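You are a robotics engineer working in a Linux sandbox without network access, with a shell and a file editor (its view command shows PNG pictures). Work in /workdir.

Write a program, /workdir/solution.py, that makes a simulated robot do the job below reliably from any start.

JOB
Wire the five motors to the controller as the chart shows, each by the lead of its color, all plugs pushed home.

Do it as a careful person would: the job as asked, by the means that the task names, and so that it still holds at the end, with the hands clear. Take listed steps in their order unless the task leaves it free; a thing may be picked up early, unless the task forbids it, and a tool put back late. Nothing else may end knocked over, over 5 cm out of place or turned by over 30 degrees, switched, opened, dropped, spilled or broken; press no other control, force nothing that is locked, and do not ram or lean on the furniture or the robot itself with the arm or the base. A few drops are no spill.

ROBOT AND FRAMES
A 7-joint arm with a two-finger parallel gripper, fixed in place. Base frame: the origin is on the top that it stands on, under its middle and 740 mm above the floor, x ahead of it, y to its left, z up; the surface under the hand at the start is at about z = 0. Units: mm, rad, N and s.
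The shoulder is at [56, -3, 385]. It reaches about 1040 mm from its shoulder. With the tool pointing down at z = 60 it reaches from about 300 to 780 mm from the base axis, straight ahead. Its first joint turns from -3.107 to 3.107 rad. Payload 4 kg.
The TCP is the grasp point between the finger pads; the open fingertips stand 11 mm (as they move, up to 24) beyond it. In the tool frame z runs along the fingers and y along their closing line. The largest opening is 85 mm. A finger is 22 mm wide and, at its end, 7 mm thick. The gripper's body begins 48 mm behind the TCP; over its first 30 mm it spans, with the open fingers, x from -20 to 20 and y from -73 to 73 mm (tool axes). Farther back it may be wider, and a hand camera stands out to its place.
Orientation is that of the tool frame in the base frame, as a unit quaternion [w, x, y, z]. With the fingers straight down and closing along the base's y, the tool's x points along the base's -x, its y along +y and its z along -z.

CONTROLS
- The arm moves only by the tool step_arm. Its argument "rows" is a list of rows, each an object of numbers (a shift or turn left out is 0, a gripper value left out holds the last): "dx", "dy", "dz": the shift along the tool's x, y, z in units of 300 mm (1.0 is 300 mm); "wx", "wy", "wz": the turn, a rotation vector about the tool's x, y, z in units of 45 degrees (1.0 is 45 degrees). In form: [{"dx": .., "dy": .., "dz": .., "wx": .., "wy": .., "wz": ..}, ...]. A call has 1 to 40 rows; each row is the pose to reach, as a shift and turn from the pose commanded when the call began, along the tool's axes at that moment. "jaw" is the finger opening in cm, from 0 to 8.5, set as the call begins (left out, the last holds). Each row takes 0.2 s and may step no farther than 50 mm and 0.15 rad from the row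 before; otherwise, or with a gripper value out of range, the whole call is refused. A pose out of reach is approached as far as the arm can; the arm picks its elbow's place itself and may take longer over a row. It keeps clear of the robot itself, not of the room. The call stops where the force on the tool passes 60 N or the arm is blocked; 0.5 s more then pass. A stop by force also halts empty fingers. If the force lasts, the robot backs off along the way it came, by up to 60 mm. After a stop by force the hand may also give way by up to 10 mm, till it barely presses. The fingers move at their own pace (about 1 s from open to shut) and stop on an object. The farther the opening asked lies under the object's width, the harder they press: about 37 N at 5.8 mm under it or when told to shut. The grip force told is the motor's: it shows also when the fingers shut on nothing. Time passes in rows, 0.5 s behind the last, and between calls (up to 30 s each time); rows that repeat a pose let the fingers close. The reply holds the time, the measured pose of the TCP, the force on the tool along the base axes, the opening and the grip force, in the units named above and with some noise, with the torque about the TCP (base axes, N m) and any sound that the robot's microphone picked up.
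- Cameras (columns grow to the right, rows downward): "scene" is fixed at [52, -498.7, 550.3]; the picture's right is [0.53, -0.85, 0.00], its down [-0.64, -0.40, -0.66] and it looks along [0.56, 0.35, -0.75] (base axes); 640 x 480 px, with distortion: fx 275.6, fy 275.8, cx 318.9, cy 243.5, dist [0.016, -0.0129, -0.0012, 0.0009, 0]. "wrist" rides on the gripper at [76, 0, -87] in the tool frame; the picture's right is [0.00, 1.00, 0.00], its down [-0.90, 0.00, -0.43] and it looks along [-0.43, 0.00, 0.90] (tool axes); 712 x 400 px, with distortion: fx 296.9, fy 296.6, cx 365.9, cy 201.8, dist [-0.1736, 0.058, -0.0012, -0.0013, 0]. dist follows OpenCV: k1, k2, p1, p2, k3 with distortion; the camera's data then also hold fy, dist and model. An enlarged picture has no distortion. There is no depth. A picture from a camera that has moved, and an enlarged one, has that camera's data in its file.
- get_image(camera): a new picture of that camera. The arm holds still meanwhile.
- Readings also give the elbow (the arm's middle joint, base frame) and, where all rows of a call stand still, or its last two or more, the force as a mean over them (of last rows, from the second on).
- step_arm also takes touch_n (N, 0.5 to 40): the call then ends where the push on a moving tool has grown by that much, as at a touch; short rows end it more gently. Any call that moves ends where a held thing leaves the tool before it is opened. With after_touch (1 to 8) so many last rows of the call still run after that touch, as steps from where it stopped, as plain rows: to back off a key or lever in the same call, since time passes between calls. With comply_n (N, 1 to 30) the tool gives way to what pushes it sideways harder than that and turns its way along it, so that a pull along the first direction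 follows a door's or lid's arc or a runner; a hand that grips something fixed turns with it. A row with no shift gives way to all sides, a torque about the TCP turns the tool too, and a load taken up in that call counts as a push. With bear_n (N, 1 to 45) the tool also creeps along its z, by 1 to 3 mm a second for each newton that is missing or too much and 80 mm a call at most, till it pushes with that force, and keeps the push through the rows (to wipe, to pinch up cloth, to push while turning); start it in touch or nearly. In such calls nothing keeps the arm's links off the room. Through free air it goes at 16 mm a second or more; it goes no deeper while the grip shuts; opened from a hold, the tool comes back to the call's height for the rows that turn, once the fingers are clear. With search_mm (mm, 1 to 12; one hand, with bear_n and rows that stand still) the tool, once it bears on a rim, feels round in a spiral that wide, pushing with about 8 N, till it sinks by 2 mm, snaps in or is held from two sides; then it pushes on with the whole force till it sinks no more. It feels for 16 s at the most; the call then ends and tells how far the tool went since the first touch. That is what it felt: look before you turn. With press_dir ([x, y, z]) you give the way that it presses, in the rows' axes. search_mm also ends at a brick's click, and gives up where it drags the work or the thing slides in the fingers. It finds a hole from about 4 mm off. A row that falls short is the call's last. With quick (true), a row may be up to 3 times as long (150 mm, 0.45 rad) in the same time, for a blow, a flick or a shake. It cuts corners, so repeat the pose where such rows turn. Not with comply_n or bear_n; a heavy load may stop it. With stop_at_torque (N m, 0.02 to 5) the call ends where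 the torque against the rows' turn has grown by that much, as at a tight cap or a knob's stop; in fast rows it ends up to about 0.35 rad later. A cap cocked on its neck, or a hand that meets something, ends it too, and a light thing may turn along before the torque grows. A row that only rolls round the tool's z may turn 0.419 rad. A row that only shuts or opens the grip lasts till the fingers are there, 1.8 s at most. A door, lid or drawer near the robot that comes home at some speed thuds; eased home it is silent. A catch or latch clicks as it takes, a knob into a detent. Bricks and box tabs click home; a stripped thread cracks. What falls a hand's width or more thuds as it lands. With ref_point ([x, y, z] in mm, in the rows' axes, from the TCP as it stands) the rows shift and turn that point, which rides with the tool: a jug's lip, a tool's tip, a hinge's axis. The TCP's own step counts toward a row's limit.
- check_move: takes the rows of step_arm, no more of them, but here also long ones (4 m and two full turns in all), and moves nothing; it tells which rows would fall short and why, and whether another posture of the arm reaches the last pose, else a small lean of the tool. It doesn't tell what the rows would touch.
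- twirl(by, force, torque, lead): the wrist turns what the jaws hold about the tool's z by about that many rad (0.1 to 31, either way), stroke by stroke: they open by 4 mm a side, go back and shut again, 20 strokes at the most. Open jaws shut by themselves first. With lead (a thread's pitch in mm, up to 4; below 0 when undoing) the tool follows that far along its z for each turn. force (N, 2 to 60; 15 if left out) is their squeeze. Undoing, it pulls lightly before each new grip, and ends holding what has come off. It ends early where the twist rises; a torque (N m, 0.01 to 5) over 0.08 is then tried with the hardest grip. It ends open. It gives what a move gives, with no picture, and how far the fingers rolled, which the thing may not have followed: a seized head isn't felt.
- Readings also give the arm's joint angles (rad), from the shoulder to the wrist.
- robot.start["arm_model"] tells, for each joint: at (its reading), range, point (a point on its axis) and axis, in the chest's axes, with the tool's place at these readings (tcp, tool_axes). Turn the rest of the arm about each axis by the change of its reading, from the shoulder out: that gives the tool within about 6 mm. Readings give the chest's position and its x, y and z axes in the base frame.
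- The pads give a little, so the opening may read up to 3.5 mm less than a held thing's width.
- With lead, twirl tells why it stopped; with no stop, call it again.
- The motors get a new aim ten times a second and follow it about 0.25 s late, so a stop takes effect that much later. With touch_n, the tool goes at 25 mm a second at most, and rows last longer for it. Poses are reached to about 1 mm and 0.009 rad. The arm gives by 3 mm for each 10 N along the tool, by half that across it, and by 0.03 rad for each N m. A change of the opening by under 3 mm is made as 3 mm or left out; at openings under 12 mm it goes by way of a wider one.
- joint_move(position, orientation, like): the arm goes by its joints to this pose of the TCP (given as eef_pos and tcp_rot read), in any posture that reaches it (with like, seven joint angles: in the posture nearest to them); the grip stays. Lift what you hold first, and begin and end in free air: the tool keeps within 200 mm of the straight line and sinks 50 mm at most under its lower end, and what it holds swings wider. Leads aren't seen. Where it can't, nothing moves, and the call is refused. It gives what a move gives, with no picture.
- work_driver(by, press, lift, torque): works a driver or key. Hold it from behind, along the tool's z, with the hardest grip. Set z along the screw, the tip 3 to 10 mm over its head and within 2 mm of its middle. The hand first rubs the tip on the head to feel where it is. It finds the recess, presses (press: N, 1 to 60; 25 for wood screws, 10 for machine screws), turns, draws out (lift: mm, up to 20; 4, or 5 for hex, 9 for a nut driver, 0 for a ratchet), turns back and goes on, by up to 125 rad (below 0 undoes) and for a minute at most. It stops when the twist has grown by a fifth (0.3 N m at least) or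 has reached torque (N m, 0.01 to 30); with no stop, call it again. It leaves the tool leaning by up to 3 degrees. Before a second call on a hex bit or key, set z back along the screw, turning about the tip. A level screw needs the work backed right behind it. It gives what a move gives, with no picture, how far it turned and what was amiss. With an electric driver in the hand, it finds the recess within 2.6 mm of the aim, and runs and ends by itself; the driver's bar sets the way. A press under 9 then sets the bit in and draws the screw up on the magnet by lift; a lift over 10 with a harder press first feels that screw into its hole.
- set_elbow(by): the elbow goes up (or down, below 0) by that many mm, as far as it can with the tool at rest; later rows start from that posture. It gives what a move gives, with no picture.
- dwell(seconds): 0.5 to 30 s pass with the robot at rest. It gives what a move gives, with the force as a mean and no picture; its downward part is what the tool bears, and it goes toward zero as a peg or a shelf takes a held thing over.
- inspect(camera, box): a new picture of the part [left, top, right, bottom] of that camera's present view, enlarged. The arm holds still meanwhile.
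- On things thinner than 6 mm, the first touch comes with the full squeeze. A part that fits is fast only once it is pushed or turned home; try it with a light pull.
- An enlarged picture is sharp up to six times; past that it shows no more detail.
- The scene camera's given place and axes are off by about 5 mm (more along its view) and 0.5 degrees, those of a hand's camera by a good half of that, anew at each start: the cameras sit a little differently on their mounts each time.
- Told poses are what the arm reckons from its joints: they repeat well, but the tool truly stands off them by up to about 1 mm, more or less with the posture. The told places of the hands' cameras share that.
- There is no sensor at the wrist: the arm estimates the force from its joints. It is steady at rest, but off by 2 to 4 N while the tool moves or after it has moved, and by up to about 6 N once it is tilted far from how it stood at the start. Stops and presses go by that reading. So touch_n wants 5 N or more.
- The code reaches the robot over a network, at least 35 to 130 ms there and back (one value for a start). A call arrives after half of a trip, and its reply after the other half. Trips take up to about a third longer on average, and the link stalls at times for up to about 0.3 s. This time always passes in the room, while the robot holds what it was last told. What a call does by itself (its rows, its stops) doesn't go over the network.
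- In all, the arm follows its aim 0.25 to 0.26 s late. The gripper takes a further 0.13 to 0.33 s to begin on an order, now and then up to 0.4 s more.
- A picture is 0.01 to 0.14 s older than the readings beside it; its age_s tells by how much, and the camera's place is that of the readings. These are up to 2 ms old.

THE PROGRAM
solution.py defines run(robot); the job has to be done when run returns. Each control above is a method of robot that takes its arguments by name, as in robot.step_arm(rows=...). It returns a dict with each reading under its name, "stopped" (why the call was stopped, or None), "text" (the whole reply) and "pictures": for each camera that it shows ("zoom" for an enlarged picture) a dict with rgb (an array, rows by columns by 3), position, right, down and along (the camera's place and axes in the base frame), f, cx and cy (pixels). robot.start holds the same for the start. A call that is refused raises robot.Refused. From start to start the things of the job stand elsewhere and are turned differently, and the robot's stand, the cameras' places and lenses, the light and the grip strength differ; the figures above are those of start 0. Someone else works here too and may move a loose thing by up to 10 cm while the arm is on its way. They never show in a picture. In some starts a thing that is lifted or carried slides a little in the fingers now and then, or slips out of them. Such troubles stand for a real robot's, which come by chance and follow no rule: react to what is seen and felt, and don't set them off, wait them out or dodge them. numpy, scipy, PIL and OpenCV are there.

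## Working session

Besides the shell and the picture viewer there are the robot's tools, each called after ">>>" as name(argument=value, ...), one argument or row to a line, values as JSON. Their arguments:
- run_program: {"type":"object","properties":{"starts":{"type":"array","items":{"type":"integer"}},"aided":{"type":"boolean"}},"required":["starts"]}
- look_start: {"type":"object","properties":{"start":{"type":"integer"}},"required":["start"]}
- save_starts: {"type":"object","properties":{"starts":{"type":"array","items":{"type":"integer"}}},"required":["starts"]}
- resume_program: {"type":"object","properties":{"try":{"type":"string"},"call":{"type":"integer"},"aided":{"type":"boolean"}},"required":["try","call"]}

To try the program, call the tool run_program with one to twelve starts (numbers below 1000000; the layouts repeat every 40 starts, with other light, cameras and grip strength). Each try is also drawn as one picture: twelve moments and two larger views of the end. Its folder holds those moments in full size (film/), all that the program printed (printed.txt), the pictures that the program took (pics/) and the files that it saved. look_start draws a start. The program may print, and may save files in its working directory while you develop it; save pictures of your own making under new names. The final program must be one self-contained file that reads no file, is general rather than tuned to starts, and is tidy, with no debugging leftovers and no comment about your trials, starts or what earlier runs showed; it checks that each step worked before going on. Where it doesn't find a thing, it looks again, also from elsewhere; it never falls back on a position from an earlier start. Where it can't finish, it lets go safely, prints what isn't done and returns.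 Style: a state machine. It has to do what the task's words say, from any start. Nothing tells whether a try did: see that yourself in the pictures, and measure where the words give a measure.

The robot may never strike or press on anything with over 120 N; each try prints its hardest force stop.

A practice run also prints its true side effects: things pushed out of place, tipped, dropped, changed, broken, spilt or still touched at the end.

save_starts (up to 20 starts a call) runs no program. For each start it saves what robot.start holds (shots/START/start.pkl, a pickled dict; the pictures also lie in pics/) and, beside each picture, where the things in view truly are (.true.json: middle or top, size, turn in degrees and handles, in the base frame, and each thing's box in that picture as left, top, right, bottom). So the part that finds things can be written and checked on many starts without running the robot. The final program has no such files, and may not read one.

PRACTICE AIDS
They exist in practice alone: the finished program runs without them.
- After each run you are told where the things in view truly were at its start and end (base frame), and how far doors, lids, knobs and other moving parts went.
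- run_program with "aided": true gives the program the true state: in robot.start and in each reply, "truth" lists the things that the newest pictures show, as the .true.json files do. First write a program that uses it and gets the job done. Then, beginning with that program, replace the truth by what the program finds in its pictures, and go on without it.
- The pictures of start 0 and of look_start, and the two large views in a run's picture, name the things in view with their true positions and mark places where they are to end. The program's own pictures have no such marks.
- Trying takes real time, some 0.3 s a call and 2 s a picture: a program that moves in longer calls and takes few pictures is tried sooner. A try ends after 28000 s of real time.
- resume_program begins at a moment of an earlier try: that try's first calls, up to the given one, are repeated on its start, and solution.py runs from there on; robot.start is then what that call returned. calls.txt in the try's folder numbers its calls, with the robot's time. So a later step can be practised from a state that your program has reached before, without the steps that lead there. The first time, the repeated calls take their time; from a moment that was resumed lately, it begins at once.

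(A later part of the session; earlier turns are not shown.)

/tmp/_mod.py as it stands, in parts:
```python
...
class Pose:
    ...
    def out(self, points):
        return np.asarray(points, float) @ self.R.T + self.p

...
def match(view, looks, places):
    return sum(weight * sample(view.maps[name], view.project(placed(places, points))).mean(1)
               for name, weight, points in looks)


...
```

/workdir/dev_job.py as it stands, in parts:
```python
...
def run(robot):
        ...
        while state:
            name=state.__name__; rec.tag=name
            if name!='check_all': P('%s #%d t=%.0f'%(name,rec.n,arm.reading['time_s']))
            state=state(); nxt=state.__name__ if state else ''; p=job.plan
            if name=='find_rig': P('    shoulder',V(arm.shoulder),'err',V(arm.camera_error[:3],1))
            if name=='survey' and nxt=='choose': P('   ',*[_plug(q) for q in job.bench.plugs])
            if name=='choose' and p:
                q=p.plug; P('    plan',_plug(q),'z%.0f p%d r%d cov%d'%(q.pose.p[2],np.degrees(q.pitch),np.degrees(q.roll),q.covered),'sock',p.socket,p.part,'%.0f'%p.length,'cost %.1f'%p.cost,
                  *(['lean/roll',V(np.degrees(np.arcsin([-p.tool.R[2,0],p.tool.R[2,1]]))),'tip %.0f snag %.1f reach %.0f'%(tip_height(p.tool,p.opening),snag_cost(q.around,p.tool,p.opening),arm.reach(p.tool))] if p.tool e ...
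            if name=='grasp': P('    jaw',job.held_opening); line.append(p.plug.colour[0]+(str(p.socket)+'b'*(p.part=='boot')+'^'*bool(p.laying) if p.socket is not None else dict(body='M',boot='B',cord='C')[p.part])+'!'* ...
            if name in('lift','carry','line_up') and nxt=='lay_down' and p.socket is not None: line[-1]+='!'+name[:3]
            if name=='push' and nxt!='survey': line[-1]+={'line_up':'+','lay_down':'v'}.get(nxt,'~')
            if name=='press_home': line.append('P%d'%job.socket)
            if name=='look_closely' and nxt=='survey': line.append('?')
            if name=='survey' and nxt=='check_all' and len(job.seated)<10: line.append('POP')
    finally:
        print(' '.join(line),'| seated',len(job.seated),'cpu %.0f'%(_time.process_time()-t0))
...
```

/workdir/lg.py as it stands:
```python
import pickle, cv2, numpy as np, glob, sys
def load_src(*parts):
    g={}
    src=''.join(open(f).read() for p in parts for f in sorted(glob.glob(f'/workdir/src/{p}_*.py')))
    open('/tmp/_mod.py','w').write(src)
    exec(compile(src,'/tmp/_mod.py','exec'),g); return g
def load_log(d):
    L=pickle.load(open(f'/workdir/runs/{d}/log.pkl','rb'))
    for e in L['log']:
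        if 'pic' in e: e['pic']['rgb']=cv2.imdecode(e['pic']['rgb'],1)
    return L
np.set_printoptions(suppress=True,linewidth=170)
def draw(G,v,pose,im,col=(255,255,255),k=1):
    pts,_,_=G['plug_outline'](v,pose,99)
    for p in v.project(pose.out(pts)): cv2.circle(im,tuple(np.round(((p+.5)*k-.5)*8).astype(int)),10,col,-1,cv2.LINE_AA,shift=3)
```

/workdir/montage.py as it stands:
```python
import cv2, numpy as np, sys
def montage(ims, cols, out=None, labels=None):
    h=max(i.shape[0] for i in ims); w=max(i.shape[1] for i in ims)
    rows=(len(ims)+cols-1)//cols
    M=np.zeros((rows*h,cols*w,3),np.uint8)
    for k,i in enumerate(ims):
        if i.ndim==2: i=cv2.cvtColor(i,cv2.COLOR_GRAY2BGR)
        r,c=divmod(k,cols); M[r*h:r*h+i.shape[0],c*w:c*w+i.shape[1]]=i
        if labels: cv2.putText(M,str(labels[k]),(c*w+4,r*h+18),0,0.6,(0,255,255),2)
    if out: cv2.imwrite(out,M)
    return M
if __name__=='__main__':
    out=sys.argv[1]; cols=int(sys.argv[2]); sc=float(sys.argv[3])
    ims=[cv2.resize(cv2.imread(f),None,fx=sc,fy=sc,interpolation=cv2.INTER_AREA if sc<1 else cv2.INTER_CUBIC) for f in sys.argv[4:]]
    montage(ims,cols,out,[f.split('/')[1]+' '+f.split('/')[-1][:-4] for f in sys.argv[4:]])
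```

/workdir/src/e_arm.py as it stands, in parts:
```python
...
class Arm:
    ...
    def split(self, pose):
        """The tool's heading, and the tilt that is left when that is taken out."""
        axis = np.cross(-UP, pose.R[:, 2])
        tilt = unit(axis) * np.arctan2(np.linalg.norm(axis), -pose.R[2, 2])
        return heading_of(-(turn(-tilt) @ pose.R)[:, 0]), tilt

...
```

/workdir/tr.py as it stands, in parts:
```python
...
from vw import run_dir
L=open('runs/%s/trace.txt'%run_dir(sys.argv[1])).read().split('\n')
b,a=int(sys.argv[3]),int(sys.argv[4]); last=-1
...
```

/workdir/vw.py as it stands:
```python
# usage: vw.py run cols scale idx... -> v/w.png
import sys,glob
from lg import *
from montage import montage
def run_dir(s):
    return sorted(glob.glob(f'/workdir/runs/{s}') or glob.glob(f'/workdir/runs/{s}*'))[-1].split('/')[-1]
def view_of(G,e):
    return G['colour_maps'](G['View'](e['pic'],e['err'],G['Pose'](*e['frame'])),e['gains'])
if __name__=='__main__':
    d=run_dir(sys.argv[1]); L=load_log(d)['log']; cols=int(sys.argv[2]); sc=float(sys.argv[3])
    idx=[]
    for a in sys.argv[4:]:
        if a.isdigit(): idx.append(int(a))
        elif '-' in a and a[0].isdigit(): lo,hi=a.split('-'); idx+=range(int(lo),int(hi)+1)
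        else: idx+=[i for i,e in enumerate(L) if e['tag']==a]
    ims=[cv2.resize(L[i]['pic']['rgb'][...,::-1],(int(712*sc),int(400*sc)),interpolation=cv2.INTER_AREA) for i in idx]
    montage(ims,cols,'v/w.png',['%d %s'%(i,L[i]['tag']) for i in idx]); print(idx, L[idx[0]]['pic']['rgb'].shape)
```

>>> run_program(
  starts=[2,3,4,5,7,8,9,10,11,12,13,24],
  aided=true,
)

```text
start 2: the program ran to its end; ended at 1573 s after 784 calls; force stops 0; side effects: none; picture: runs/018_start2/film.png
truly, at the start (base frame, mm): red motor lead middle [550.0, 343.0, 4.0]; red plug middle [488.0, 412.0, 6.0], turned 24.0 degrees; red plug middle [542.0, 437.0, 6.0], turned 23.0 degrees; green motor lead middle [399.0, 124.0, 3.0]; green plug middle [345.0, 200.0, 6.0], turned 16.0 degrees; green plug middle [403.0, 218.0, 6.0], turned 16.0 degrees; blue motor lead middle [676.0, 455.0, 3.0]; blue plug middle [608.0, 519.0, 6.0], turned 28.0 degrees; blue plug middle [661.0, 547.0, 6.0], turned 28.0 degrees; yellow motor lead middle [359.0, 53.0, 4.0]; yellow plug middle [279.0, 104.0, 6.0], turned 39.0 degrees; yellow plug middle [327.0, 140.0, 6.0], turned 39.0 degrees; orange motor lead middle [510.0, 292.0, 3.0]; orange plug middle [420.0, 311.0, 6.0], turned 59.0 degrees; orange plug middle [447.0, 363.0, 7.0], turned 58.0 degrees; wiring chart middle [311.0, 536.0, 133.0], turned 36.0 degrees
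truly, at the end (base frame, mm): red motor lead middle [369.0, 170.0, 18.0]; red plug middle [261.0, 178.0, 34.0], turned 46.0 degrees; red plug middle [347.0, 280.0, 34.0], turned 44.0 degrees; green motor lead middle [403.0, 205.0, 16.0]; green plug middle [307.0, 224.0, 34.0], turned 46.0 degrees; green plug middle [374.0, 307.0, 34.0], turned 44.0 degrees; blue motor lead middle [516.0, 321.0, 14.0]; blue plug middle [402.0, 334.0, 34.0], turned 46.0 degrees; blue plug middle [511.0, 429.0, 34.0], turned 45.0 degrees; yellow motor lead middle [552.0, 359.0, 14.0]; yellow plug middle [428.0, 361.0, 34.0], turned 46.0 degrees; yellow plug middle [557.0, 474.0, 34.0], turned 43.0 degrees; orange motor lead middle [613.0, 393.0, 20.0]; orange plug middle [603.0, 521.0, 34.0], turned 44.0 degrees; orange plug middle [587.0, 315.0, 10.0], turned 83.0 degrees; wiring chart middle [311.0, 536.0, 133.0], turned 36.0 degrees
Not done: the orange lead is not plugged into the controller.
g1 g6 r5^ rB r0 y8^ yM y3 b2^ b7 oC! oC! oC oM o9b^ oB oB oC oC oB oB oB oB oC oB oB oB oB oB oB | seated 9 cpu 187

start 3: the program ran to its end; ended at 709 s after 402 calls; force stops 0; side effects: none; picture: runs/018_start3/film.png
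truly, at the start (base frame, mm): red motor lead middle [341.0, -521.0, 4.0]; red plug middle [435.0, -485.0, 6.0], turned -87.0 degrees; red plug middle [426.0, -558.0, 6.0], turned -92.0 degrees; green motor lead middle [192.0, -334.0, 3.0]; green plug middle [210.0, -242.0, 6.0], turned -30.0 degrees; green plug middle [262.0, -272.0, 6.0], turned -30.0 degrees; blue motor lead middle [486.0, -715.0, 3.0]; blue plug middle [465.0, -624.0, 6.0], turned -6.0 degrees; blue plug middle [525.0, -630.0, 6.0], turned -6.0 degrees; yellow motor lead middle [-31.0, -262.0, 3.0]; yellow plug middle [33.0, -194.0, 6.0], turned -62.0 degrees; yellow plug middle [61.0, -247.0, 6.0], turned -62.0 degrees; orange motor lead middle [315.0, -524.0, 3.0]; orange plug middle [297.0, -436.0, 6.0], turned -8.0 degrees; orange plug middle [356.0, -436.0, 6.0], turned -8.0 degrees
truly, at the end (base frame, mm): red motor lead middle [166.0, -292.0, 17.0]; red plug middle [178.0, -190.0, 34.0], turned -45.0 degrees; red plug middle [280.0, -277.0, 34.0], turned -45.0 degrees; green motor lead middle [205.0, -333.0, 16.0]; green plug middle [224.0, -236.0, 34.0], turned -45.0 degrees; green plug middle [307.0, -304.0, 34.0], turned -45.0 degrees; blue motor lead middle [313.0, -438.0, 16.0]; blue plug middle [334.0, -331.0, 34.0], turned -44.0 degrees; blue plug middle [429.0, -441.0, 34.0], turned -45.0 degrees; yellow motor lead middle [351.0, -468.0, 18.0]; yellow plug middle [361.0, -358.0, 34.0], turned -44.0 degrees; yellow plug middle [475.0, -487.0, 34.0], turned -46.0 degrees; orange motor lead middle [396.0, -503.0, 33.0]; orange plug middle [521.0, -533.0, 34.0], turned -46.0 degrees; orange plug middle [388.0, -384.0, 34.0], turned -44.0 degrees; wiring chart middle [473.0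, -77.0, 133.0], turned -37.0 degrees
g1 g6 r0^ r5 o4 o9 y8^ y3 b2b^ bC bM! bC b7 | seated 10 cpu 75

start 4: the program ran to its end; ended at 816 s after 415 calls; force stops 0; side effects: none; picture: runs/018_start4/film.png
truly, at the start (base frame, mm): red motor lead middle [678.0, -138.0, 3.0]; red plug middle [703.0, -47.0, 6.0], turned -34.0 degrees; red plug middle [752.0, -81.0, 6.0], turned -34.0 degrees; green motor lead middle [465.0, -67.0, 3.0]; green plug middle [442.0, 24.0, 6.0], turned -3.0 degrees; green plug middle [501.0, 19.0, 6.0], turned -5.0 degrees; blue motor lead middle [883.0, -168.0, 2.0]; blue plug middle [841.0, -85.0, 6.0], turned 8.0 degrees; blue plug middle [900.0, -76.0, 6.0], turned 8.0 degrees; yellow motor lead middle [369.0, -106.0, 4.0]; yellow plug middle [336.0, -2.0, 6.0], turned 6.0 degrees; yellow plug middle [425.0, -33.0, 10.0], turned -14.0 degrees; orange motor lead middle [560.0, -116.0, 4.0]; orange plug middle [540.0, -28.0, 6.0], turned -8.0 degrees; orange plug middle [619.0, -28.0, 6.0], turned -20.0 degrees
truly, at the end (base frame, mm): red motor lead middle [429.0, -39.0, 13.0]; red plug middle [360.0, 41.0, 33.0], turned 0.0 degrees; red plug middle [494.0, 52.0, 34.0], turned 0.0 degrees; green motor lead middle [483.0, -41.0, 17.0]; green plug middle [425.0, 41.0, 34.0], turned 0.0 degrees; green plug middle [532.0, 52.0, 34.0], turned -1.0 degrees; blue motor lead middle [639.0, -38.0, 14.0]; blue plug middle [570.0, 52.0, 34.0], turned 0.0 degrees; blue plug middle [715.0, 41.0, 34.0], turned 0.0 degrees; yellow motor lead middle [691.0, -36.0, 17.0]; yellow plug middle [608.0, 52.0, 34.0], turned 0.0 degrees; yellow plug middle [780.0, 41.0, 35.0], turned 0.0 degrees; orange motor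 lead middle [742.0, -31.0, 13.0]; orange plug middle [646.0, 52.0, 34.0], turned 1.0 degrees; orange plug middle [845.0, 41.0, 34.0], turned 0.0 degrees; wiring chart middle [550.0, 257.0, 133.0], turned -5.0 degrees
r0^ r5! r5 o4^ oM o9b g6^ g1 b2b^!lin b2 b7 y3^ y8b | seated 10 cpu 99

start 5: the program ran to its end; ended at 691 s after 386 calls; force stops 0; side effects: none; picture: runs/018_start5/film.png
truly, at the start (base frame, mm): red motor lead middle [303.0, -589.0, 3.0]; red plug middle [339.0, -502.0, 6.0], turned -41.0 degrees; red plug middle [384.0, -541.0, 6.0], turned -41.0 degrees; green motor lead middle [136.0, -364.0, 3.0]; green plug middle [147.0, -271.0, 6.0], turned -26.0 degrees; green plug middle [201.0, -297.0, 6.0], turned -26.0 degrees; blue motor lead middle [449.0, -596.0, 3.0]; blue plug middle [533.0, -553.0, 6.0], turned -81.0 degrees; blue plug middle [542.0, -613.0, 6.0], turned -81.0 degrees; yellow motor lead middle [-31.0, -282.0, 2.0]; yellow plug middle [44.0, -226.0, 6.0], turned -72.0 degrees; yellow plug middle [63.0, -283.0, 6.0], turned -72.0 degrees; orange motor lead middle [360.0, -516.0, 3.0]; orange plug middle [381.0, -424.0, 6.0], turned -32.0 degrees; orange plug middle [432.0, -456.0, 6.0], turned -32.0 degrees
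truly, at the end (base frame, mm): red motor lead middle [169.0, -295.0, 17.0]; red plug middle [178.0, -190.0, 34.0], turned -45.0 degrees; red plug middle [280.0, -277.0, 35.0], turned -45.0 degrees; green motor lead middle [206.0, -334.0, 15.0]; green plug middle [224.0, -236.0, 34.0], turned -44.0 degrees; green plug middle [307.0, -304.0, 34.0], turned -46.0 degrees; blue motor lead middle [354.0, -440.0, 16.0]; blue plug middle [328.0, -362.0, 11.0], turned 2.0 degrees; blue plug middle [429.0, -441.0, 34.0], turned -45.0 degrees; yellow motor lead middle [359.0, -481.0, 19.0]; yellow plug middle [361.0, -358.0, 34.0], turned -45.0 degrees; yellow plug middle [475.0, -487.0, 34.0], turned -46.0 degrees; orange motor lead middle [395.0, -511.0, 15.0]; orange plug middle [388.0, -384.0, 34.0], turned -45.0 degrees; orange plug middle [521.0, -533.0, 34.0], turned -46.0 degrees; wiring chart middle [577.0, -190.0, 133.0], turned -59.0 degrees
Not done: the blue lead is not plugged into the controller.
g1 g6 r5^ r0 o9 o4 y8^ y3 b7^ bC! bM! bC! | seated 9 cpu 76

start 7: the program ran to its end; ended at 1402 s after 738 calls; force stops 0; side effects: none; picture: runs/018_start7/film.png
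truly, at the start (base frame, mm): red motor lead middle [669.0, -238.0, 4.0]; red plug middle [676.0, -145.0, 6.0], turned -23.0 degrees; red plug middle [732.0, -167.0, 7.0], turned -23.0 degrees; green motor lead middle [450.0, -249.0, 3.0]; green plug middle [399.0, -171.0, 6.0], turned 14.0 degrees; green plug middle [456.0, -156.0, 6.0], turned 15.0 degrees; blue motor lead middle [700.0, -161.0, 3.0]; blue plug middle [714.0, -68.0, 6.0], turned -27.0 degrees; blue plug middle [768.0, -96.0, 6.0], turned -27.0 degrees; yellow motor lead middle [245.0, -173.0, 3.0]; yellow plug middle [245.0, -79.0, 6.0], turned -18.0 degrees; yellow plug middle [302.0, -98.0, 6.0], turned -18.0 degrees; orange motor lead middle [521.0, -148.0, 3.0]; orange plug middle [454.0, -81.0, 6.0], turned 28.0 degrees; orange plug middle [508.0, -55.0, 6.0], turned 26.0 degrees; wiring chart middle [523.0, 229.0, 133.0], turned 11.0 degrees
truly, at the end (base frame, mm): red motor lead middle [392.0, -97.0, 24.0]; red plug middle [513.0, -138.0, 11.0], turned 72.0 degrees; red plug middle [310.0, -59.0, 34.0], turned 0.0 degrees; green motor lead middle [428.0, -141.0, 16.0]; green plug middle [375.0, -59.0, 34.0], turned 0.0 degrees; green plug middle [482.0, -48.0, 34.0], turned -1.0 degrees; blue motor lead middle [615.0, -63.0, 28.0]; blue plug middle [520.0, -48.0, 34.0], turned 180.0 degrees; blue plug middle [665.0, -59.0, 34.0], turned 1.0 degrees; yellow motor lead middle [245.0, -173.0, 3.0]; yellow plug middle [245.0, -79.0, 6.0], turned -18.0 degrees; yellow plug middle [302.0, -98.0, 6.0], turned -18.0 degrees; orange motor lead middle [691.0, -134.0, 14.0]; orange plug middle [597.0, -48.0, 34.0], turned 2.0 degrees; orange plug middle [794.0, -59.0, 34.0], turned -3.0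 degrees; wiring chart middle [523.0, 229.0, 133.0], turned 11.0 degrees
Not done: the red lead is not plugged into the controller.
Not done: the yellow lead is not plugged into the controller.
Not done: the yellow lead is not plugged into the motor.
o4^ o9b g1 g6 b7^ bB b2!lin bB bB bB bB bB bB bC b2! bB bC! bB b2! bC! b2! b2! bB bB bC! bC! bB bC! b2 r5^ | seated 7 cpu 178

start 8: the program ran to its end; ended at 718 s after 401 calls; force stops 0; side effects: none; picture: runs/018_start8/film.png
truly, at the start (base frame, mm): red motor lead middle [645.0, 434.0, 3.0]; red plug middle [552.0, 447.0, 6.0], turned 63.0 degrees; red plug middle [579.0, 501.0, 6.0], turned 63.0 degrees; green motor lead middle [432.0, 129.0, 4.0]; green plug middle [359.0, 192.0, 6.0], turned 32.0 degrees; green plug middle [417.0, 221.0, 6.0], turned 28.0 degrees; blue motor lead middle [759.0, 419.0, 3.0]; blue plug middle [700.0, 492.0, 6.0], turned 20.0 degrees; blue plug middle [756.0, 513.0, 6.0], turned 20.0 degrees; yellow motor lead middle [345.0, 111.0, 3.0]; yellow plug middle [252.0, 125.0, 6.0], turned 63.0 degrees; yellow plug middle [280.0, 178.0, 6.0], turned 63.0 degrees; orange motor lead middle [548.0, 257.0, 3.0]; orange plug middle [468.0, 306.0, 6.0], turned 40.0 degrees; orange plug middle [514.0, 344.0, 6.0], turned 40.0 degrees; wiring chart middle [155.0, 508.0, 133.0], turned 55.0 degrees
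truly, at the end (base frame, mm): red motor lead middle [367.0, 169.0, 18.0]; red plug middle [261.0, 178.0, 34.0], turned 46.0 degrees; red plug middle [348.0, 280.0, 34.0], turned 45.0 degrees; green motor lead middle [404.0, 206.0, 15.0]; green plug middle [307.0, 224.0, 34.0], turned 46.0 degrees; green plug middle [374.0, 307.0, 34.0], turned 45.0 degrees; blue motor lead middle [514.0, 319.0, 15.0]; blue plug middle [401.0, 334.0, 34.0], turned 46.0 degrees; blue plug middle [512.0, 429.0, 34.0], turned 45.0 degrees; yellow motor lead middle [549.0, 357.0, 14.0]; yellow plug middle [428.0, 361.0, 34.0], turned 45.0 degrees; yellow plug middle [557.0, 475.0, 34.0], turned 45.0 degrees; orange motor lead middle [582.0, 396.0, 14.0]; orange plug middle [455.0, 388.0, 34.0], turned 46.0 degrees; orange plug middle [603.0, 521.0, 34.0], turned 45.0 degrees
g1 g6 r5^ r0~ r0 o4^ o9b y3^ y8 bM b2^ b7 | seated 10 cpu 80

start 9: the program ran to its end; ended at 794 s after 433 calls; force stops 0; side effects: none; picture: runs/018_start9/film.png
truly, at the start (base frame, mm): red motor lead middle [671.0, -118.0, 9.0]; red plug middle [682.0, -20.0, 6.0], turned -24.0 degrees; red plug middle [737.0, -45.0, 6.0], turned -24.0 degrees; green motor lead middle [484.0, -131.0, 3.0]; green plug middle [414.0, -69.0, 6.0], turned 30.0 degrees; green plug middle [465.0, -39.0, 6.0], turned 30.0 degrees; blue motor lead middle [922.0, -185.0, 3.0]; blue plug middle [888.0, -97.0, 6.0], turned 2.0 degrees; blue plug middle [948.0, -95.0, 6.0], turned 2.0 degrees; yellow motor lead middle [360.0, -102.0, 3.0]; yellow plug middle [338.0, -14.0, 6.0], turned 4.0 degrees; yellow plug middle [398.0, -11.0, 6.0], turned 4.0 degrees; orange motor lead middle [648.0, -176.0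, 3.0]; orange plug middle [590.0, -102.0, 6.0], turned 19.0 degrees; orange plug middle [647.0, -82.0, 6.0], turned 19.0 degrees
truly, at the end (base frame, mm): red motor lead middle [430.0, -95.0, 19.0]; red plug middle [360.0, -9.0, 34.0], turned 1.0 degrees; red plug middle [494.0, 2.0, 34.0], turned -1.0 degrees; green motor lead middle [480.0, -90.0, 16.0]; green plug middle [425.0, -9.0, 34.0], turned 0.0 degrees; green plug middle [532.0, 2.0, 34.0], turned -1.0 degrees; blue motor lead middle [639.0, -88.0, 15.0]; blue plug middle [570.0, 2.0, 34.0], turned 0.0 degrees; blue plug middle [715.0, -9.0, 34.0], turned 0.0 degrees; yellow motor lead middle [701.0, -87.0, 18.0]; yellow plug middle [780.0, -9.0, 34.0], turned 180.0 degrees; yellow plug middle [608.0, 2.0, 34.0], turned -179.0 degrees; orange motor lead middle [741.0, -82.0, 14.0]; orange plug middle [646.0, 2.0, 34.0], turned 0.0 degrees; orange plug middle [845.0, -9.0, 34.0], turned 0.0 degrees
g1 g6 r5^ r0 o4^ o9b y8b^! yB y8b^ y3 bB b2^ b7 | seated 10 cpu 101

start 10: the program ran to its end; ended at 812 s after 425 calls; force stops 0; side effects: none; picture: runs/018_start10/film.png
truly, at the start (base frame, mm): red motor lead middle [761.0, -171.0, 3.0]; red plug middle [713.0, -90.0, 6.0], turned 12.0 degrees; red plug middle [772.0, -77.0, 6.0], turned 12.0 degrees; green motor lead middle [322.0, -170.0, 4.0]; green plug middle [331.0, -77.0, 6.0], turned -24.0 degrees; green plug middle [386.0, -101.0, 6.0], turned -23.0 degrees; blue motor lead middle [891.0, -188.0, 3.0]; blue plug middle [825.0, -121.0, 6.0], turned 25.0 degrees; blue plug middle [879.0, -95.0, 6.0], turned 25.0 degrees; yellow motor lead middle [223.0, -154.0, 4.0]; yellow plug middle [165.0, -80.0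, 6.0], turned 20.0 degrees; yellow plug middle [221.0, -60.0, 6.0], turned 19.0 degrees; orange motor lead middle [525.0, -210.0, 3.0]; orange plug middle [476.0, -130.0, 6.0], turned 13.0 degrees; orange plug middle [535.0, -117.0, 6.0], turned 13.0 degrees; wiring chart middle [430.0, 238.0, 133.0], turned -7.0 degrees
truly, at the end (base frame, mm): red motor lead middle [376.0, -143.0, 27.0]; red plug middle [310.0, -59.0, 35.0], turned 0.0 degrees; red plug middle [444.0, -48.0, 34.0], turned 0.0 degrees; green motor lead middle [426.0, -142.0, 23.0]; green plug middle [375.0, -59.0, 34.0], turned 1.0 degrees; green plug middle [482.0, -48.0, 34.0], turned 0.0 degrees; blue motor lead middle [589.0, -138.0, 15.0]; blue plug middle [520.0, -48.0, 34.0], turned 1.0 degrees; blue plug middle [665.0, -59.0, 34.0], turned 0.0 degrees; yellow motor lead middle [648.0, -136.0, 13.0]; yellow plug middle [558.0, -48.0, 34.0], turned 0.0 degrees; yellow plug middle [730.0, -59.0, 34.0], turned -1.0 degrees; orange motor lead middle [696.0, -133.0, 19.0]; orange plug middle [795.0, -59.0, 34.0], turned 180.0 degrees; orange plug middle [596.0, -48.0, 34.0], turned -179.0 degrees
g1 g6 r0^ rB r5 y3^ y8+ o9b^!lin o4^ oM o9b b2b^ b7 | seated 10 cpu 93

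start 11: the program ran to its end; ended at 697 s after 377 calls; force stops 0; side effects: none; picture: runs/018_start11/film.png
truly, at the start (base frame, mm): red motor lead middle [681.0, -257.0, 3.0]; red plug middle [682.0, -163.0, 6.0], turned -19.0 degrees; red plug middle [739.0, -183.0, 6.0], turned -19.0 degrees; green motor lead middle [372.0, -202.0, 3.0]; green plug middle [403.0, -113.0, 6.0], turned -38.0 degrees; green plug middle [451.0, -150.0, 6.0], turned -38.0 degrees; blue motor lead middle [867.0, -202.0, 3.0]; blue plug middle [832.0, -114.0, 6.0], turned 3.0 degrees; blue plug middle [892.0, -111.0, 6.0], turned 3.0 degrees; yellow motor lead middle [236.0, -325.0, 2.0]; yellow plug middle [261.0, -235.0, 6.0], turned -34.0 degrees; yellow plug middle [311.0, -269.0, 6.0], turned -34.0 degrees; orange motor lead middle [538.0, -239.0, 3.0]; orange plug middle [511.0, -149.0, 6.0], turned -2.0 degrees; orange plug middle [571.0, -151.0, 6.0], turned -2.0 degrees; wiring chart middle [437.0, 127.0, 133.0], turned 8.0 degrees
truly, at the end (base frame, mm): red motor lead middle [377.0, -190.0, 16.0]; red plug middle [310.0, -109.0, 34.0], turned 0.0 degrees; red plug middle [444.0, -98.0, 34.0], turned 0.0 degrees; green motor lead middle [428.0, -190.0, 14.0]; green plug middle [375.0, -109.0, 34.0], turned 0.0 degrees; green plug middle [482.0, -98.0, 34.0], turned -1.0 degrees; blue motor lead middle [590.0, -189.0, 15.0]; blue plug middle [520.0, -98.0, 34.0], turned 0.0 degrees; blue plug middle [665.0, -109.0, 34.0], turned 0.0 degrees; yellow motor lead middle [643.0, -186.0, 15.0]; yellow plug middle [558.0, -98.0, 34.0], turned 1.0 degrees; yellow plug middle [730.0, -109.0, 34.0], turned -1.0 degrees; orange motor lead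 middle [689.0, -182.0, 16.0]; orange plug middle [596.0, -98.0, 34.0], turned 0.0 degrees; orange plug middle [795.0, -109.0, 34.0], turned -1.0 degrees; wiring chart middle [437.0, 127.0, 133.0], turned 8.0 degrees
g1^ g6 r0^ r5 y8^ y3 o4^ o9b bC b2^ b7 | seated 10 cpu 82

start 12: the program ran to its end; ended at 754 s after 431 calls; force stops 0; side effects: none; picture: runs/018_start12/film.png
truly, at the start (base frame, mm): red motor lead middle [782.0, -230.0, 3.0]; red plug middle [765.0, -138.0, 6.0], turned -8.0 degrees; red plug middle [824.0, -146.0, 6.0], turned -8.0 degrees; green motor lead middle [460.0, -317.0, 2.0]; green plug middle [446.0, -225.0, 6.0], turned -10.0 degrees; green plug middle [505.0, -235.0, 6.0], turned -10.0 degrees; blue motor lead middle [866.0, -352.0, -2.0]; blue plug middle [852.0, -260.0, 6.0], turned -10.0 degrees; blue plug middle [911.0, -270.0, 6.0], turned -10.0 degrees; yellow motor lead middle [301.0, -200.0, 3.0]; yellow plug middle [240.0, -128.0, 6.0], turned 21.0 degrees; yellow plug middle [296.0, -106.0, 6.0], turned 21.0 degrees; orange motor lead middle [632.0, -202.0, 3.0]; orange plug middle [658.0, -111.0, 6.0], turned -35.0 degrees; orange plug middle [707.0, -146.0, 6.0], turned -35.0 degrees; wiring chart middle [731.0, 164.0, 133.0], turned -3.0 degrees
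truly, at the end (base frame, mm): red motor lead middle [427.0, -190.0, 17.0]; red plug middle [360.0, -109.0, 34.0], turned 0.0 degrees; red plug middle [494.0, -98.0, 34.0], turned 0.0 degrees; green motor lead middle [481.0, -190.0, 15.0]; green plug middle [425.0, -109.0, 34.0], turned 0.0 degrees; green plug middle [532.0, -98.0, 34.0], turned 0.0 degrees; blue motor lead middle [638.0, -188.0, 15.0]; blue plug middle [570.0, -98.0, 34.0], turned 1.0 degrees; blue plug middle [715.0, -109.0, 34.0], turned 0.0 degrees; yellow motor lead middle [690.0, -186.0, 15.0]; yellow plug middle [608.0, -98.0, 34.0], turned 1.0 degrees; yellow plug middle [780.0, -109.0, 35.0], turned -1.0 degrees; orange motor lead middle [739.0, -183.0, 15.0]; orange plug middle [646.0, -98.0, 34.0], turned 0.0 degrees; orange plug middle [844.0, -109.0, 34.0], turned -3.0 degrees; wiring chart middle [731.0, 164.0, 133.0], turned -3.0 degrees
g1 g6 r5^ r0!lif r0 o4 o9b y3^ y8b bM! bB! bC b2^ b7 | seated 10 cpu 87

start 13: the program ran to its end; ended at 762 s after 419 calls; force stops 0; side effects: none; picture: runs/018_start13/film.png
truly, at the start (base frame, mm): red motor lead middle [716.0, -292.0, 4.0]; red plug middle [682.0, -205.0, 6.0], turned 3.0 degrees; red plug middle [743.0, -201.0, 6.0], turned 1.0 degrees; green motor lead middle [415.0, -259.0, 3.0]; green plug middle [390.0, -169.0, 6.0], turned -3.0 degrees; green plug middle [450.0, -172.0, 6.0], turned -3.0 degrees; blue motor lead middle [826.0, -278.0, 3.0]; blue plug middle [831.0, -185.0, 6.0], turned -23.0 degrees; blue plug middle [887.0, -207.0, 6.0], turned -21.0 degrees; yellow motor lead middle [277.0, -325.0, 2.0]; yellow plug middle [235.0, -242.0, 6.0], turned 8.0 degrees; yellow plug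 middle [294.0, -233.0, 6.0], turned 8.0 degrees; orange motor lead middle [590.0, -256.0, 3.0]; orange plug middle [515.0, -200.0, 6.0], turned 35.0 degrees; orange plug middle [564.0, -166.0, 6.0], turned 35.0 degrees; wiring chart middle [508.0, 190.0, 133.0], turned -6.0 degrees
truly, at the end (base frame, mm): red motor lead middle [379.0, -190.0, 17.0]; red plug middle [310.0, -109.0, 34.0], turned 0.0 degrees; red plug middle [444.0, -98.0, 34.0], turned 0.0 degrees; green motor lead middle [430.0, -191.0, 15.0]; green plug middle [375.0, -109.0, 33.0], turned 0.0 degrees; green plug middle [482.0, -98.0, 34.0], turned 0.0 degrees; blue motor lead middle [589.0, -188.0, 15.0]; blue plug middle [520.0, -98.0, 34.0], turned 0.0 degrees; blue plug middle [665.0, -109.0, 34.0], turned 0.0 degrees; yellow motor lead middle [640.0, -186.0, 14.0]; yellow plug middle [558.0, -98.0, 34.0], turned 0.0 degrees; yellow plug middle [730.0, -109.0, 34.0], turned 0.0 degrees; orange motor lead middle [691.0, -181.0, 13.0]; orange plug middle [596.0, -98.0, 34.0], turned 1.0 degrees; orange plug middle [795.0, -109.0, 34.0], turned 0.0 degrees; wiring chart middle [508.0, 190.0, 133.0], turned -6.0 degrees
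g1 g6 r0^!lin r0!lif r0 r5 o4^!lif o4^ o9b y3^ y8 b2b^ b7 P9 | seated 10 cpu 91

start 24: the program ran to its end; ended at 732 s after 429 calls; force stops 0; side effects: none; picture: runs/018_start24/film.png
truly, at the start (base frame, mm): red motor lead middle [652.0, -210.0, 3.0]; red plug middle [578.0, -152.0, 6.0], turned 34.0 degrees; red plug middle [628.0, -119.0, 6.0], turned 34.0 degrees; green motor lead middle [400.0, -221.0, 5.0]; green plug middle [344.0, -157.0, 6.0], turned 23.0 degrees; green plug middle [381.0, -126.0, 6.0], turned 28.0 degrees; blue motor lead middle [861.0, -153.0, 3.0]; blue plug middle [806.0, -76.0, 6.0], turned 17.0 degrees; blue plug middle [864.0, -59.0, 6.0], turned 17.0 degrees; yellow motor lead middle [209.0, -202.0, 3.0]; yellow plug middle [147.0, -132.0, 6.0], turned 23.0 degrees; yellow plug middle [202.0, -108.0, 6.0], turned 23.0 degrees; orange motor lead middle [437.0, -209.0, 3.0]; orange plug middle [453.0, -104.0, 6.0], turned -26.0 degrees; orange plug middle [513.0, -159.0, 6.0], turned -32.0 degrees
truly, at the end (base frame, mm): red motor lead middle [328.0, -139.0, 17.0]; red plug middle [260.0, -59.0, 34.0], turned 0.0 degrees; red plug middle [394.0, -48.0, 34.0], turned -1.0 degrees; green motor lead middle [381.0, -140.0, 15.0]; green plug middle [325.0, -59.0, 34.0], turned 0.0 degrees; green plug middle [432.0, -48.0, 34.0], turned 0.0 degrees; blue motor lead middle [542.0, -140.0, 19.0]; blue plug middle [615.0, -59.0, 34.0], turned 180.0 degrees; blue plug middle [470.0, -48.0, 34.0], turned -180.0 degrees; yellow motor lead middle [591.0, -137.0, 17.0]; yellow plug middle [508.0, -48.0, 35.0], turned 1.0 degrees; yellow plug middle [679.0, -59.0, 34.0], turned -1.0 degrees; orange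 motor lead middle [643.0, -133.0, 15.0]; orange plug middle [546.0, -48.0, 34.0], turned 1.0 degrees; orange plug middle [745.0, -59.0, 34.0], turned -1.0 degrees; wiring chart middle [534.0, 216.0, 133.0], turned -18.0 degrees
g6 g1 r5^ r0 o9^ o4 y8^ y3 b2b^! b2b^! bM b2^ b7 P6 P5 | seated 10 cpu 71
```

```bash
cd /workdir && cat > tb.py <<'E'
# brief trace: tb.py RUN from_t to_t
import sys,re
from vw import run_dir
L=open('runs/%s/trace.txt'%run_dir(sys.argv[1])).read().split('\n'); t=0; out=[]
for l in L:
    m=re.match(r'(\w+) #(\d+) t=(\d+)(.*)',l)
    if m: t=int(m[3])
    if not float(sys.argv[2])<=t<=float(sys.argv[3]): continue
    if m:
        pics=re.findall(r'p(\d+)',m[4]); s=dict(survey='\nSURVEY',look_closely='\n look',choose='').get(m[1],m[1]+('#'+m[2] if m[1]=='grasp' else ''))
        if m[1]=='survey': s+=' #%s t=%d'%(m[2],t)
        out.append(s+(' p'+pics[0] if pics else ''))
    else:
        l=l.strip()
        if l.startswith('plan'):
            if 'lean/roll' not in l: l=re.sub(r' z6.*','(look)',l)
            l='\n  '+l.replace('lean/roll ','').replace(' body 0',' body').replace(' boot 0',' boot')
        l=re.sub(r' prior.*','',l); l=re.sub(r'F \[.*?\] [\d.]+ r\d+: T','T',l)
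        out.append(l)
print(' '.join(out))
E
python tb.py 018_start2 600 1050
```

```text
SURVEY #300 t=600 p85 o[14 -48]135 o[3 -65]-176  
  plan o[3 -65]-176(look) 
 look p88 close 0.92 [-9.2 -64.0 7.9]  
  plan o[14 -48]135(look) 
 look p91 close 0.86 [13.1 -48.0 6.1]  
  plan o[-9 -64]176 z8 p8 r0 cov106 sock None cord 85 cost 23.2 [-0 0] tip 0 snag 0.0 reach 550 grasp#318 #322 [69.9 -45.9 26.8] T jaw 18.0 
SURVEY #324 t=642 p94 o[14 -48]135 o[-5 -59]66  
  plan o[-5 -59]66 z6 p0 r1 cov0 sock 4 body cost 17.1 [9 -0] tip 5 snag 0.0 reach 455 lay [276 -149] 159 
 look p97 close 0.84 [-9.1 -64.2 8.5]  
  plan o[14 -48]135(look) 
 look p100 close 0.86 [13.2 -48.1 6.2]  
  plan o[-9 -64]177 z8 p9 r0 cov76 sock None cord 73 cost 24.2 [-14 14] tip 0 snag 0.0 reach 656 grasp#342 #346 [66.8 -52.3 28.0] T jaw 0.9 
SURVEY #349 t=688 p103 o[14 -48]135 o[3 -65]-179  
  plan o[3 -65]-179(look) 
 look p106 close 0.92 [-9.1 -64.0 7.8]  
  plan o[14 -48]135(look) 
 look p109 close 0.86 [12.9 -47.7 6.0]  
  plan o[-9 -64]177 z8 p9 r0 cov109 sock None cord 100 cost 24.7 [-0 -14] tip 0 snag 0.2 reach 601 grasp#367 #371 [84.8 -41.9 26.4] T jaw 1.7 lift lay_down rest [95 -170 2] hd 90 
SURVEY #378 t=747 p112 o[86 -76]108 o[39 -89]146  
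  plan o[86 -76]108 z6 p-6 r0 cov0 sock 4 body cost 20.2 [-6 -0] tip -0 snag 0.0 reach 557 lay [276 -149] 159 
 look p115 close 0.89 [87.0 -75.0 8.2]  
  plan o[87 -75]107 z8 p-5 r-6 cov15 sock None body cost 20.0 [-0 0] tip 1 snag 0.0 reach 572 grasp#390 jaw 18.0 lift lay_down rest [95 -175 8] hd 89 
SURVEY #401 t=792 p118 o[84 -156]107 o[42 -90]131  
  plan o[84 -156]107 z6 p0 r0 cov0 sock 9 boot cost 17.6 [-0 -9] tip -0 snag 0.0 reach 555 lay [105 -120] -9 
 look p121 close 0.97 [83.1 -155.8 7.0]  
  plan o[83 -156]107 z7 p-1 r-2 cov0 sock 9 boot cost 17.6 [0 -9] tip 0 snag 0.0 reach 555 lay [105 -120] -9 grasp#413 #417 [88.5 -182.1 25.7] T jaw 7.5 lift p124 carry line_up p125 socket [0.1 -0.4 -0.6] push press 8N/-6.0 17N/0.5 snap 2N/0.4 jaw 7.5 
SURVEY #432 t=864 p126 o[95 -117]-158  
  plan o[95 -117]-158 z6 p-1 r3 cov0 sock 4 body cost 1.3 [-0 0] tip 5 snag 0.0 reach 590 
 look p129 close 0.94 [93.2 -118.7 12.7]  
  plan o[93 -119]-161 z13 p-11 r-46 cov0 sock None boot cost 5.9 [0 -29] tip 7 snag 0.0 reach 699 grasp#444 jaw 2.9 lift lay_down rest [95 -85 8] hd 124 
SURVEY #455 t=910 p132 o[79 -83]167  
  plan o[79 -83]167 z6 p-4 r-2 cov0 sock 4 boot cost 1.5 [-0 0] tip 0 snag 0.0 reach 590 
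 look p135 close 0.94 [79.2 -85.9 13.2]  
  plan o[79 -86]160 z13 p-22 r32 cov0 sock None boot cost 5.6 [0 14] tip 10 snag 0.0 reach 609 grasp#467 jaw 6.7 lift lay_down rest [110 -70 16] hd 124 
SURVEY #478 t=953 p138 o[109 -72]167  
  plan o[109 -72]167 z6 p0 r-1 cov0 sock 4 body cost 0.4 [-0 0] tip 0 snag 0.0 reach 598 
 look p141 close 0.83 [108.0 -73.6 13.3]  
  plan o[108 -74]151 z13 p-16 r74 cov7 sock None cord 66 cost 7.9 [-0 0] tip 27 snag 0.0 reach 647 grasp#490 jaw 2.3 lift lay_down rest [192 -125 9] hd 124 #499 [193.7 -124.6 28.1] T 
SURVEY #501 t=998 p144 o[130 -94]152  
  plan o[130 -94]152 z6 p2 r-4 cov0 sock 4 body cost 0.6 [11 -0] tip 0 snag 0.1 reach 678 
 look p147 close 0.94 [126.8 -98.6 18.8]  
  plan o[127 -99]156 z19 p2 r86 cov0 sock None cord 40 cost 7.9 [-29 -0] tip 9 snag 0.1 reach 505 grasp#513 jaw 3.2 lift lay_down rest [133 -100 9] hd 158 
SURVEY #524 t=1043 p150 o[101 -84]166
```

```bash
cd /workdir && python vw.py 018_start2 3 0.7 86 89 119 127 130 136 142 148 151
```

```text
[86, 89, 119, 127, 130, 136, 142, 148, 151] (400, 712, 3)
```

View /workdir/v/w.png

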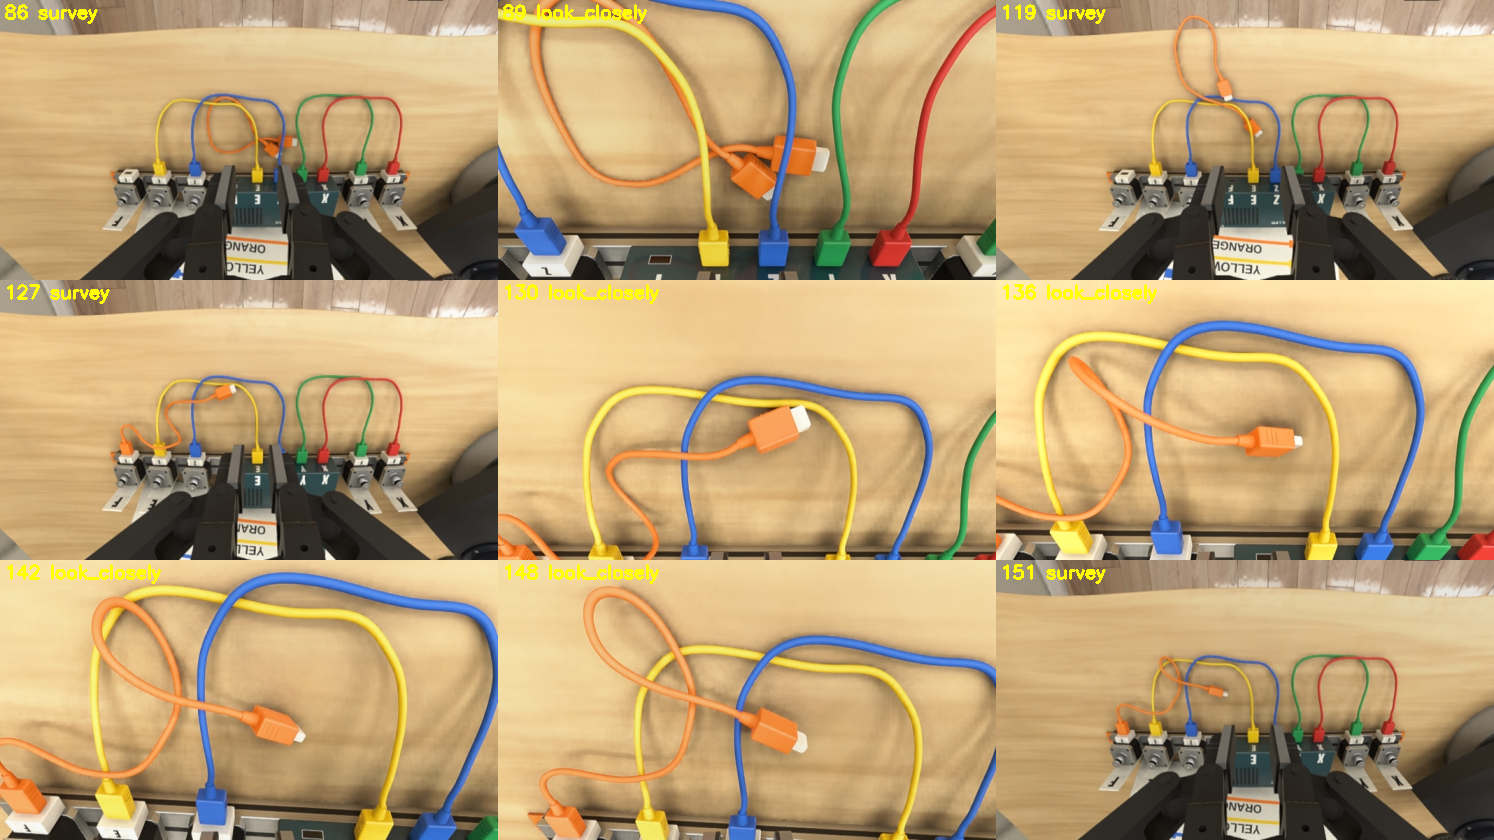

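```bash
cd /workdir && python tb.py 018_start5 480 700; echo; python tb.py 018_start7 230 560
```

```text
line_up p77 held [-3.3 0.9 24.7][-0.2 26.1 0.7] 1.00 18.0 socket [0.1 0.0 0.1] push press 8N/-6.2 16N/-0.0 snap 0N/-0.1 jaw 18.0 
SURVEY #279 t=521 p78 b[19 -38]123  
  plan b[19 -38]123(look) 
 look p81 close 0.92 [18.5 -37.4 6.4]  
  plan b[18 -37]123 z6 p0 r0 cov28 sock None cord 90 cost 10.8 [13 -29] tip 0 snag 0.2 reach 476 grasp#291 #295 [43.5 -128.5 28.5] T jaw 0.0 
SURVEY #298 t=551 p84 b[13 -34]130  
  plan b[13 -34]130(look) 
 look p87 close 0.98 [12.3 -34.0 6.6]  
  plan b[12 -34]131 z6 p0 r0 cov17 sock None body cost 7.0 [0 -29] tip 0 snag 0.0 reach 372 grasp#310 #314 [3.7 -44.2 29.9] T jaw 0.0 
SURVEY #317 t=583 p90 b[14 -28]126  
  plan b[14 -28]126(look) 
 look p93 close 0.98 [16.0 -30.8 9.3]  
  plan b[16 -31]127 z9 p0 r-20 cov25 sock None cord 58 cost 14.3 [0 29] tip 0 snag 4.6 reach 637 grasp#329 #333 [58.7 -77.0 31.2] T jaw 0.0 
SURVEY #337 t=615 p96 b[20 -36]135  
  plan b[20 -36]135(look) 
 look p99 close 0.92 [17.7 -38.6 11.8]  
SURVEY #349 t=630 p102 b[18 -35]135  
  plan b[18 -35]135(look) 
 look p105 close 0.93 [17.6 -38.6 11.9]  
SURVEY #361 t=649 p108 b[20 -36]135  
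  plan b[20 -36]135(look) 
 look p111 close 0.92 [17.6 -38.6 12.0]  
SURVEY #373 t=667 p114 b[20 -37]136  
  plan b[20 -37]136(look) 
 look p117 close 0.94 [17.5 -38.4 11.6]  leave

lift p39 held [-4.0 1.0 18.7][-0.1 -0.6 -0.6] 0.91 17.9 carry line_up p40 held [-3.3 1.0 19.1][-0.3 -0.6 -0.5] 0.91 17.9 socket [-0.0 -0.4 -0.5] push press 15N/-4.4 17N/-0.6 snap 2N/-0.6 jaw 17.9 
SURVEY #136 t=246 p41 r[156 -107]66 r[215 -119]70 b[249 -59]62 b[195 -31]63 y[-218 -63]72 y[-275 -44]73  
  plan b[249 -59]62 z6 p-1 r0 cov0 sock 7 body cost 17.4 [9 0] tip 0 snag 0.0 reach 700 lay [15 -120] -40 
 look p44 close 0.98 [247.8 -58.4 6.3]  
  plan b[248 -58]62 z6 p0 r0 cov0 sock 7 body cost 17.3 [9 0] tip 0 snag 0.0 reach 699 lay [15 -120] -40 grasp#148 #152 [245.3 -64.3 25.5] T jaw 17.9 lift p47 held [-4.4 0.8 21.0][0.3 7.6 -0.5] 0.91 17.9 carry line_up p48 held [-4.0 1.3 21.0][-0.1 0.6 -0.4] 0.93 17.9 socket [-0.0 0.2 0.3] push press 10N/-5.9 19N/-0.2 snap 1N/0.1 jaw 17.9 
SURVEY #168 t=326 p49 r[205 -64]74 r[243 -94]12 b[1 -56]-155 y[-218 -63]72 y[-274 -44]73  
  plan b[1 -56]-155 z6 p0 r-2 cov0 sock 2 body cost 0.4 [-0 0] tip 0 snag 0.0 reach 477 
 look p52 close 0.98 [0.3 -58.1 12.4]  
  plan b[0 -58]-160 z12 p-10 r-43 cov0 sock None boot cost 6.0 [-0 -29] tip 6 snag 0.0 reach 591 grasp#180 jaw 7.6 lift lay_down rest [35 -70 7] hd 124 
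SURVEY #191 t=370 p55 r[205 -65]74 r[244 -92]12 b[64 -125]-145 y[-217 -63]72 y[-274 -44]72  
  plan b[64 -125]-145 z6 p-1 r0 cov0 sock 2 body cost 0.3 [9 0] tip 0 snag 0.0 reach 585 
 look p58 close 0.99 [63.4 -124.9 7.7]  
  plan b[63 -125]-146 z8 p-6 r0 cov7 sock 2 body cost 0.6 [-6 0] tip 1 snag 0.0 reach 530 grasp#203 jaw 17.9 lift p61 held [-4.8 0.6 19.5][0.4 -0.8 -0.1] 0.92 17.9 carry line_up p62 held [-4.1 1.2 19.8][-0.3 -0.7 -0.2] 0.93 17.9 lay_down rest [5 -70 6] hd 124 
SURVEY #218 t=422 p63 r[204 -65]74 r[243 -92]12 b[-8 -84]159 y[-218 -63]72 y[-275 -44]72  
  plan b[-8 -84]159 z6 p3 r2 cov0 sock 2 body cost 0.5 [9 -0] tip 0 snag 0.0 reach 522 
 look p66 close 0.89 [-7.7 -87.1 14.2]  
  plan b[-8 -87]164 z14 p18 r-57 cov6 sock None boot cost 5.5 [-0 -29] tip 0 snag 0.0 reach 523 grasp#230 #234 [14.7 -100.7 28.2] T jaw 6.9 lift lay_down rest [5 -115 12] hd 124 
SURVEY #241 t=468 p69 r[205 -65]74 r[244 -93]12 b[6 -130]-172 y[-218 -63]72 y[-275 -44]73  
  plan b[6 -130]-172 z6 p3 r4 cov0 sock 2 body cost 0.5 [9 -0] tip 0 snag 0.0 reach 544 
 look p72 close 0.94 [6.0 -131.2 14.0]  
  plan b[6 -131]-168 z14 p16 r-53 cov0 sock None boot cost 5.6 [0 -29] tip 1 snag 0.0 reach 613 grasp#253 jaw 7.1 lift lay_down rest [35 -100 10] hd 124 
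SURVEY #264 t=514 p75 r[205 -65]74 r[244 -92]12 b[35 -128]-170 y[-217 -63]72 y[-274 -44]73  
  plan b[35 -128]-170 z6 p0 r2 cov0 sock 2 body cost 0.4 [9 0] tip 0 snag 0.0 reach 571 
 look p78 close 0.94 [34.3 -128.5 11.3]  
  plan b[34 -128]-169 z11 p5 r-40 cov0 sock None boot cost 5.9 [0 -14] tip 1 snag 0.0 reach 586 grasp#276 jaw 7.6 lift lay_down rest [20 -85 11] hd 124 
SURVEY #287 t=559 p81 r[205 -65]74 r[244 -93]12 b[14 -107]169 y[-218 -63]72 y[-275 -44]73
```

```bash
cd /workdir && python vw.py 018_start5 3 0.7 82 88 118 && cp v/w.png v/w1.png && python vw.py 018_start7 3 0.7 45 50 53 59 62 67 && python -c "
import cv2,numpy as np
cv2.imwrite('v/w.png',np.vstack([cv2.imread('v/w1.png'),cv2.imread('v/w.png')]))"
```

```text
[82, 88, 118] (398, 712, 3)
[45, 50, 53, 59, 62, 67] (398, 712, 3)
```

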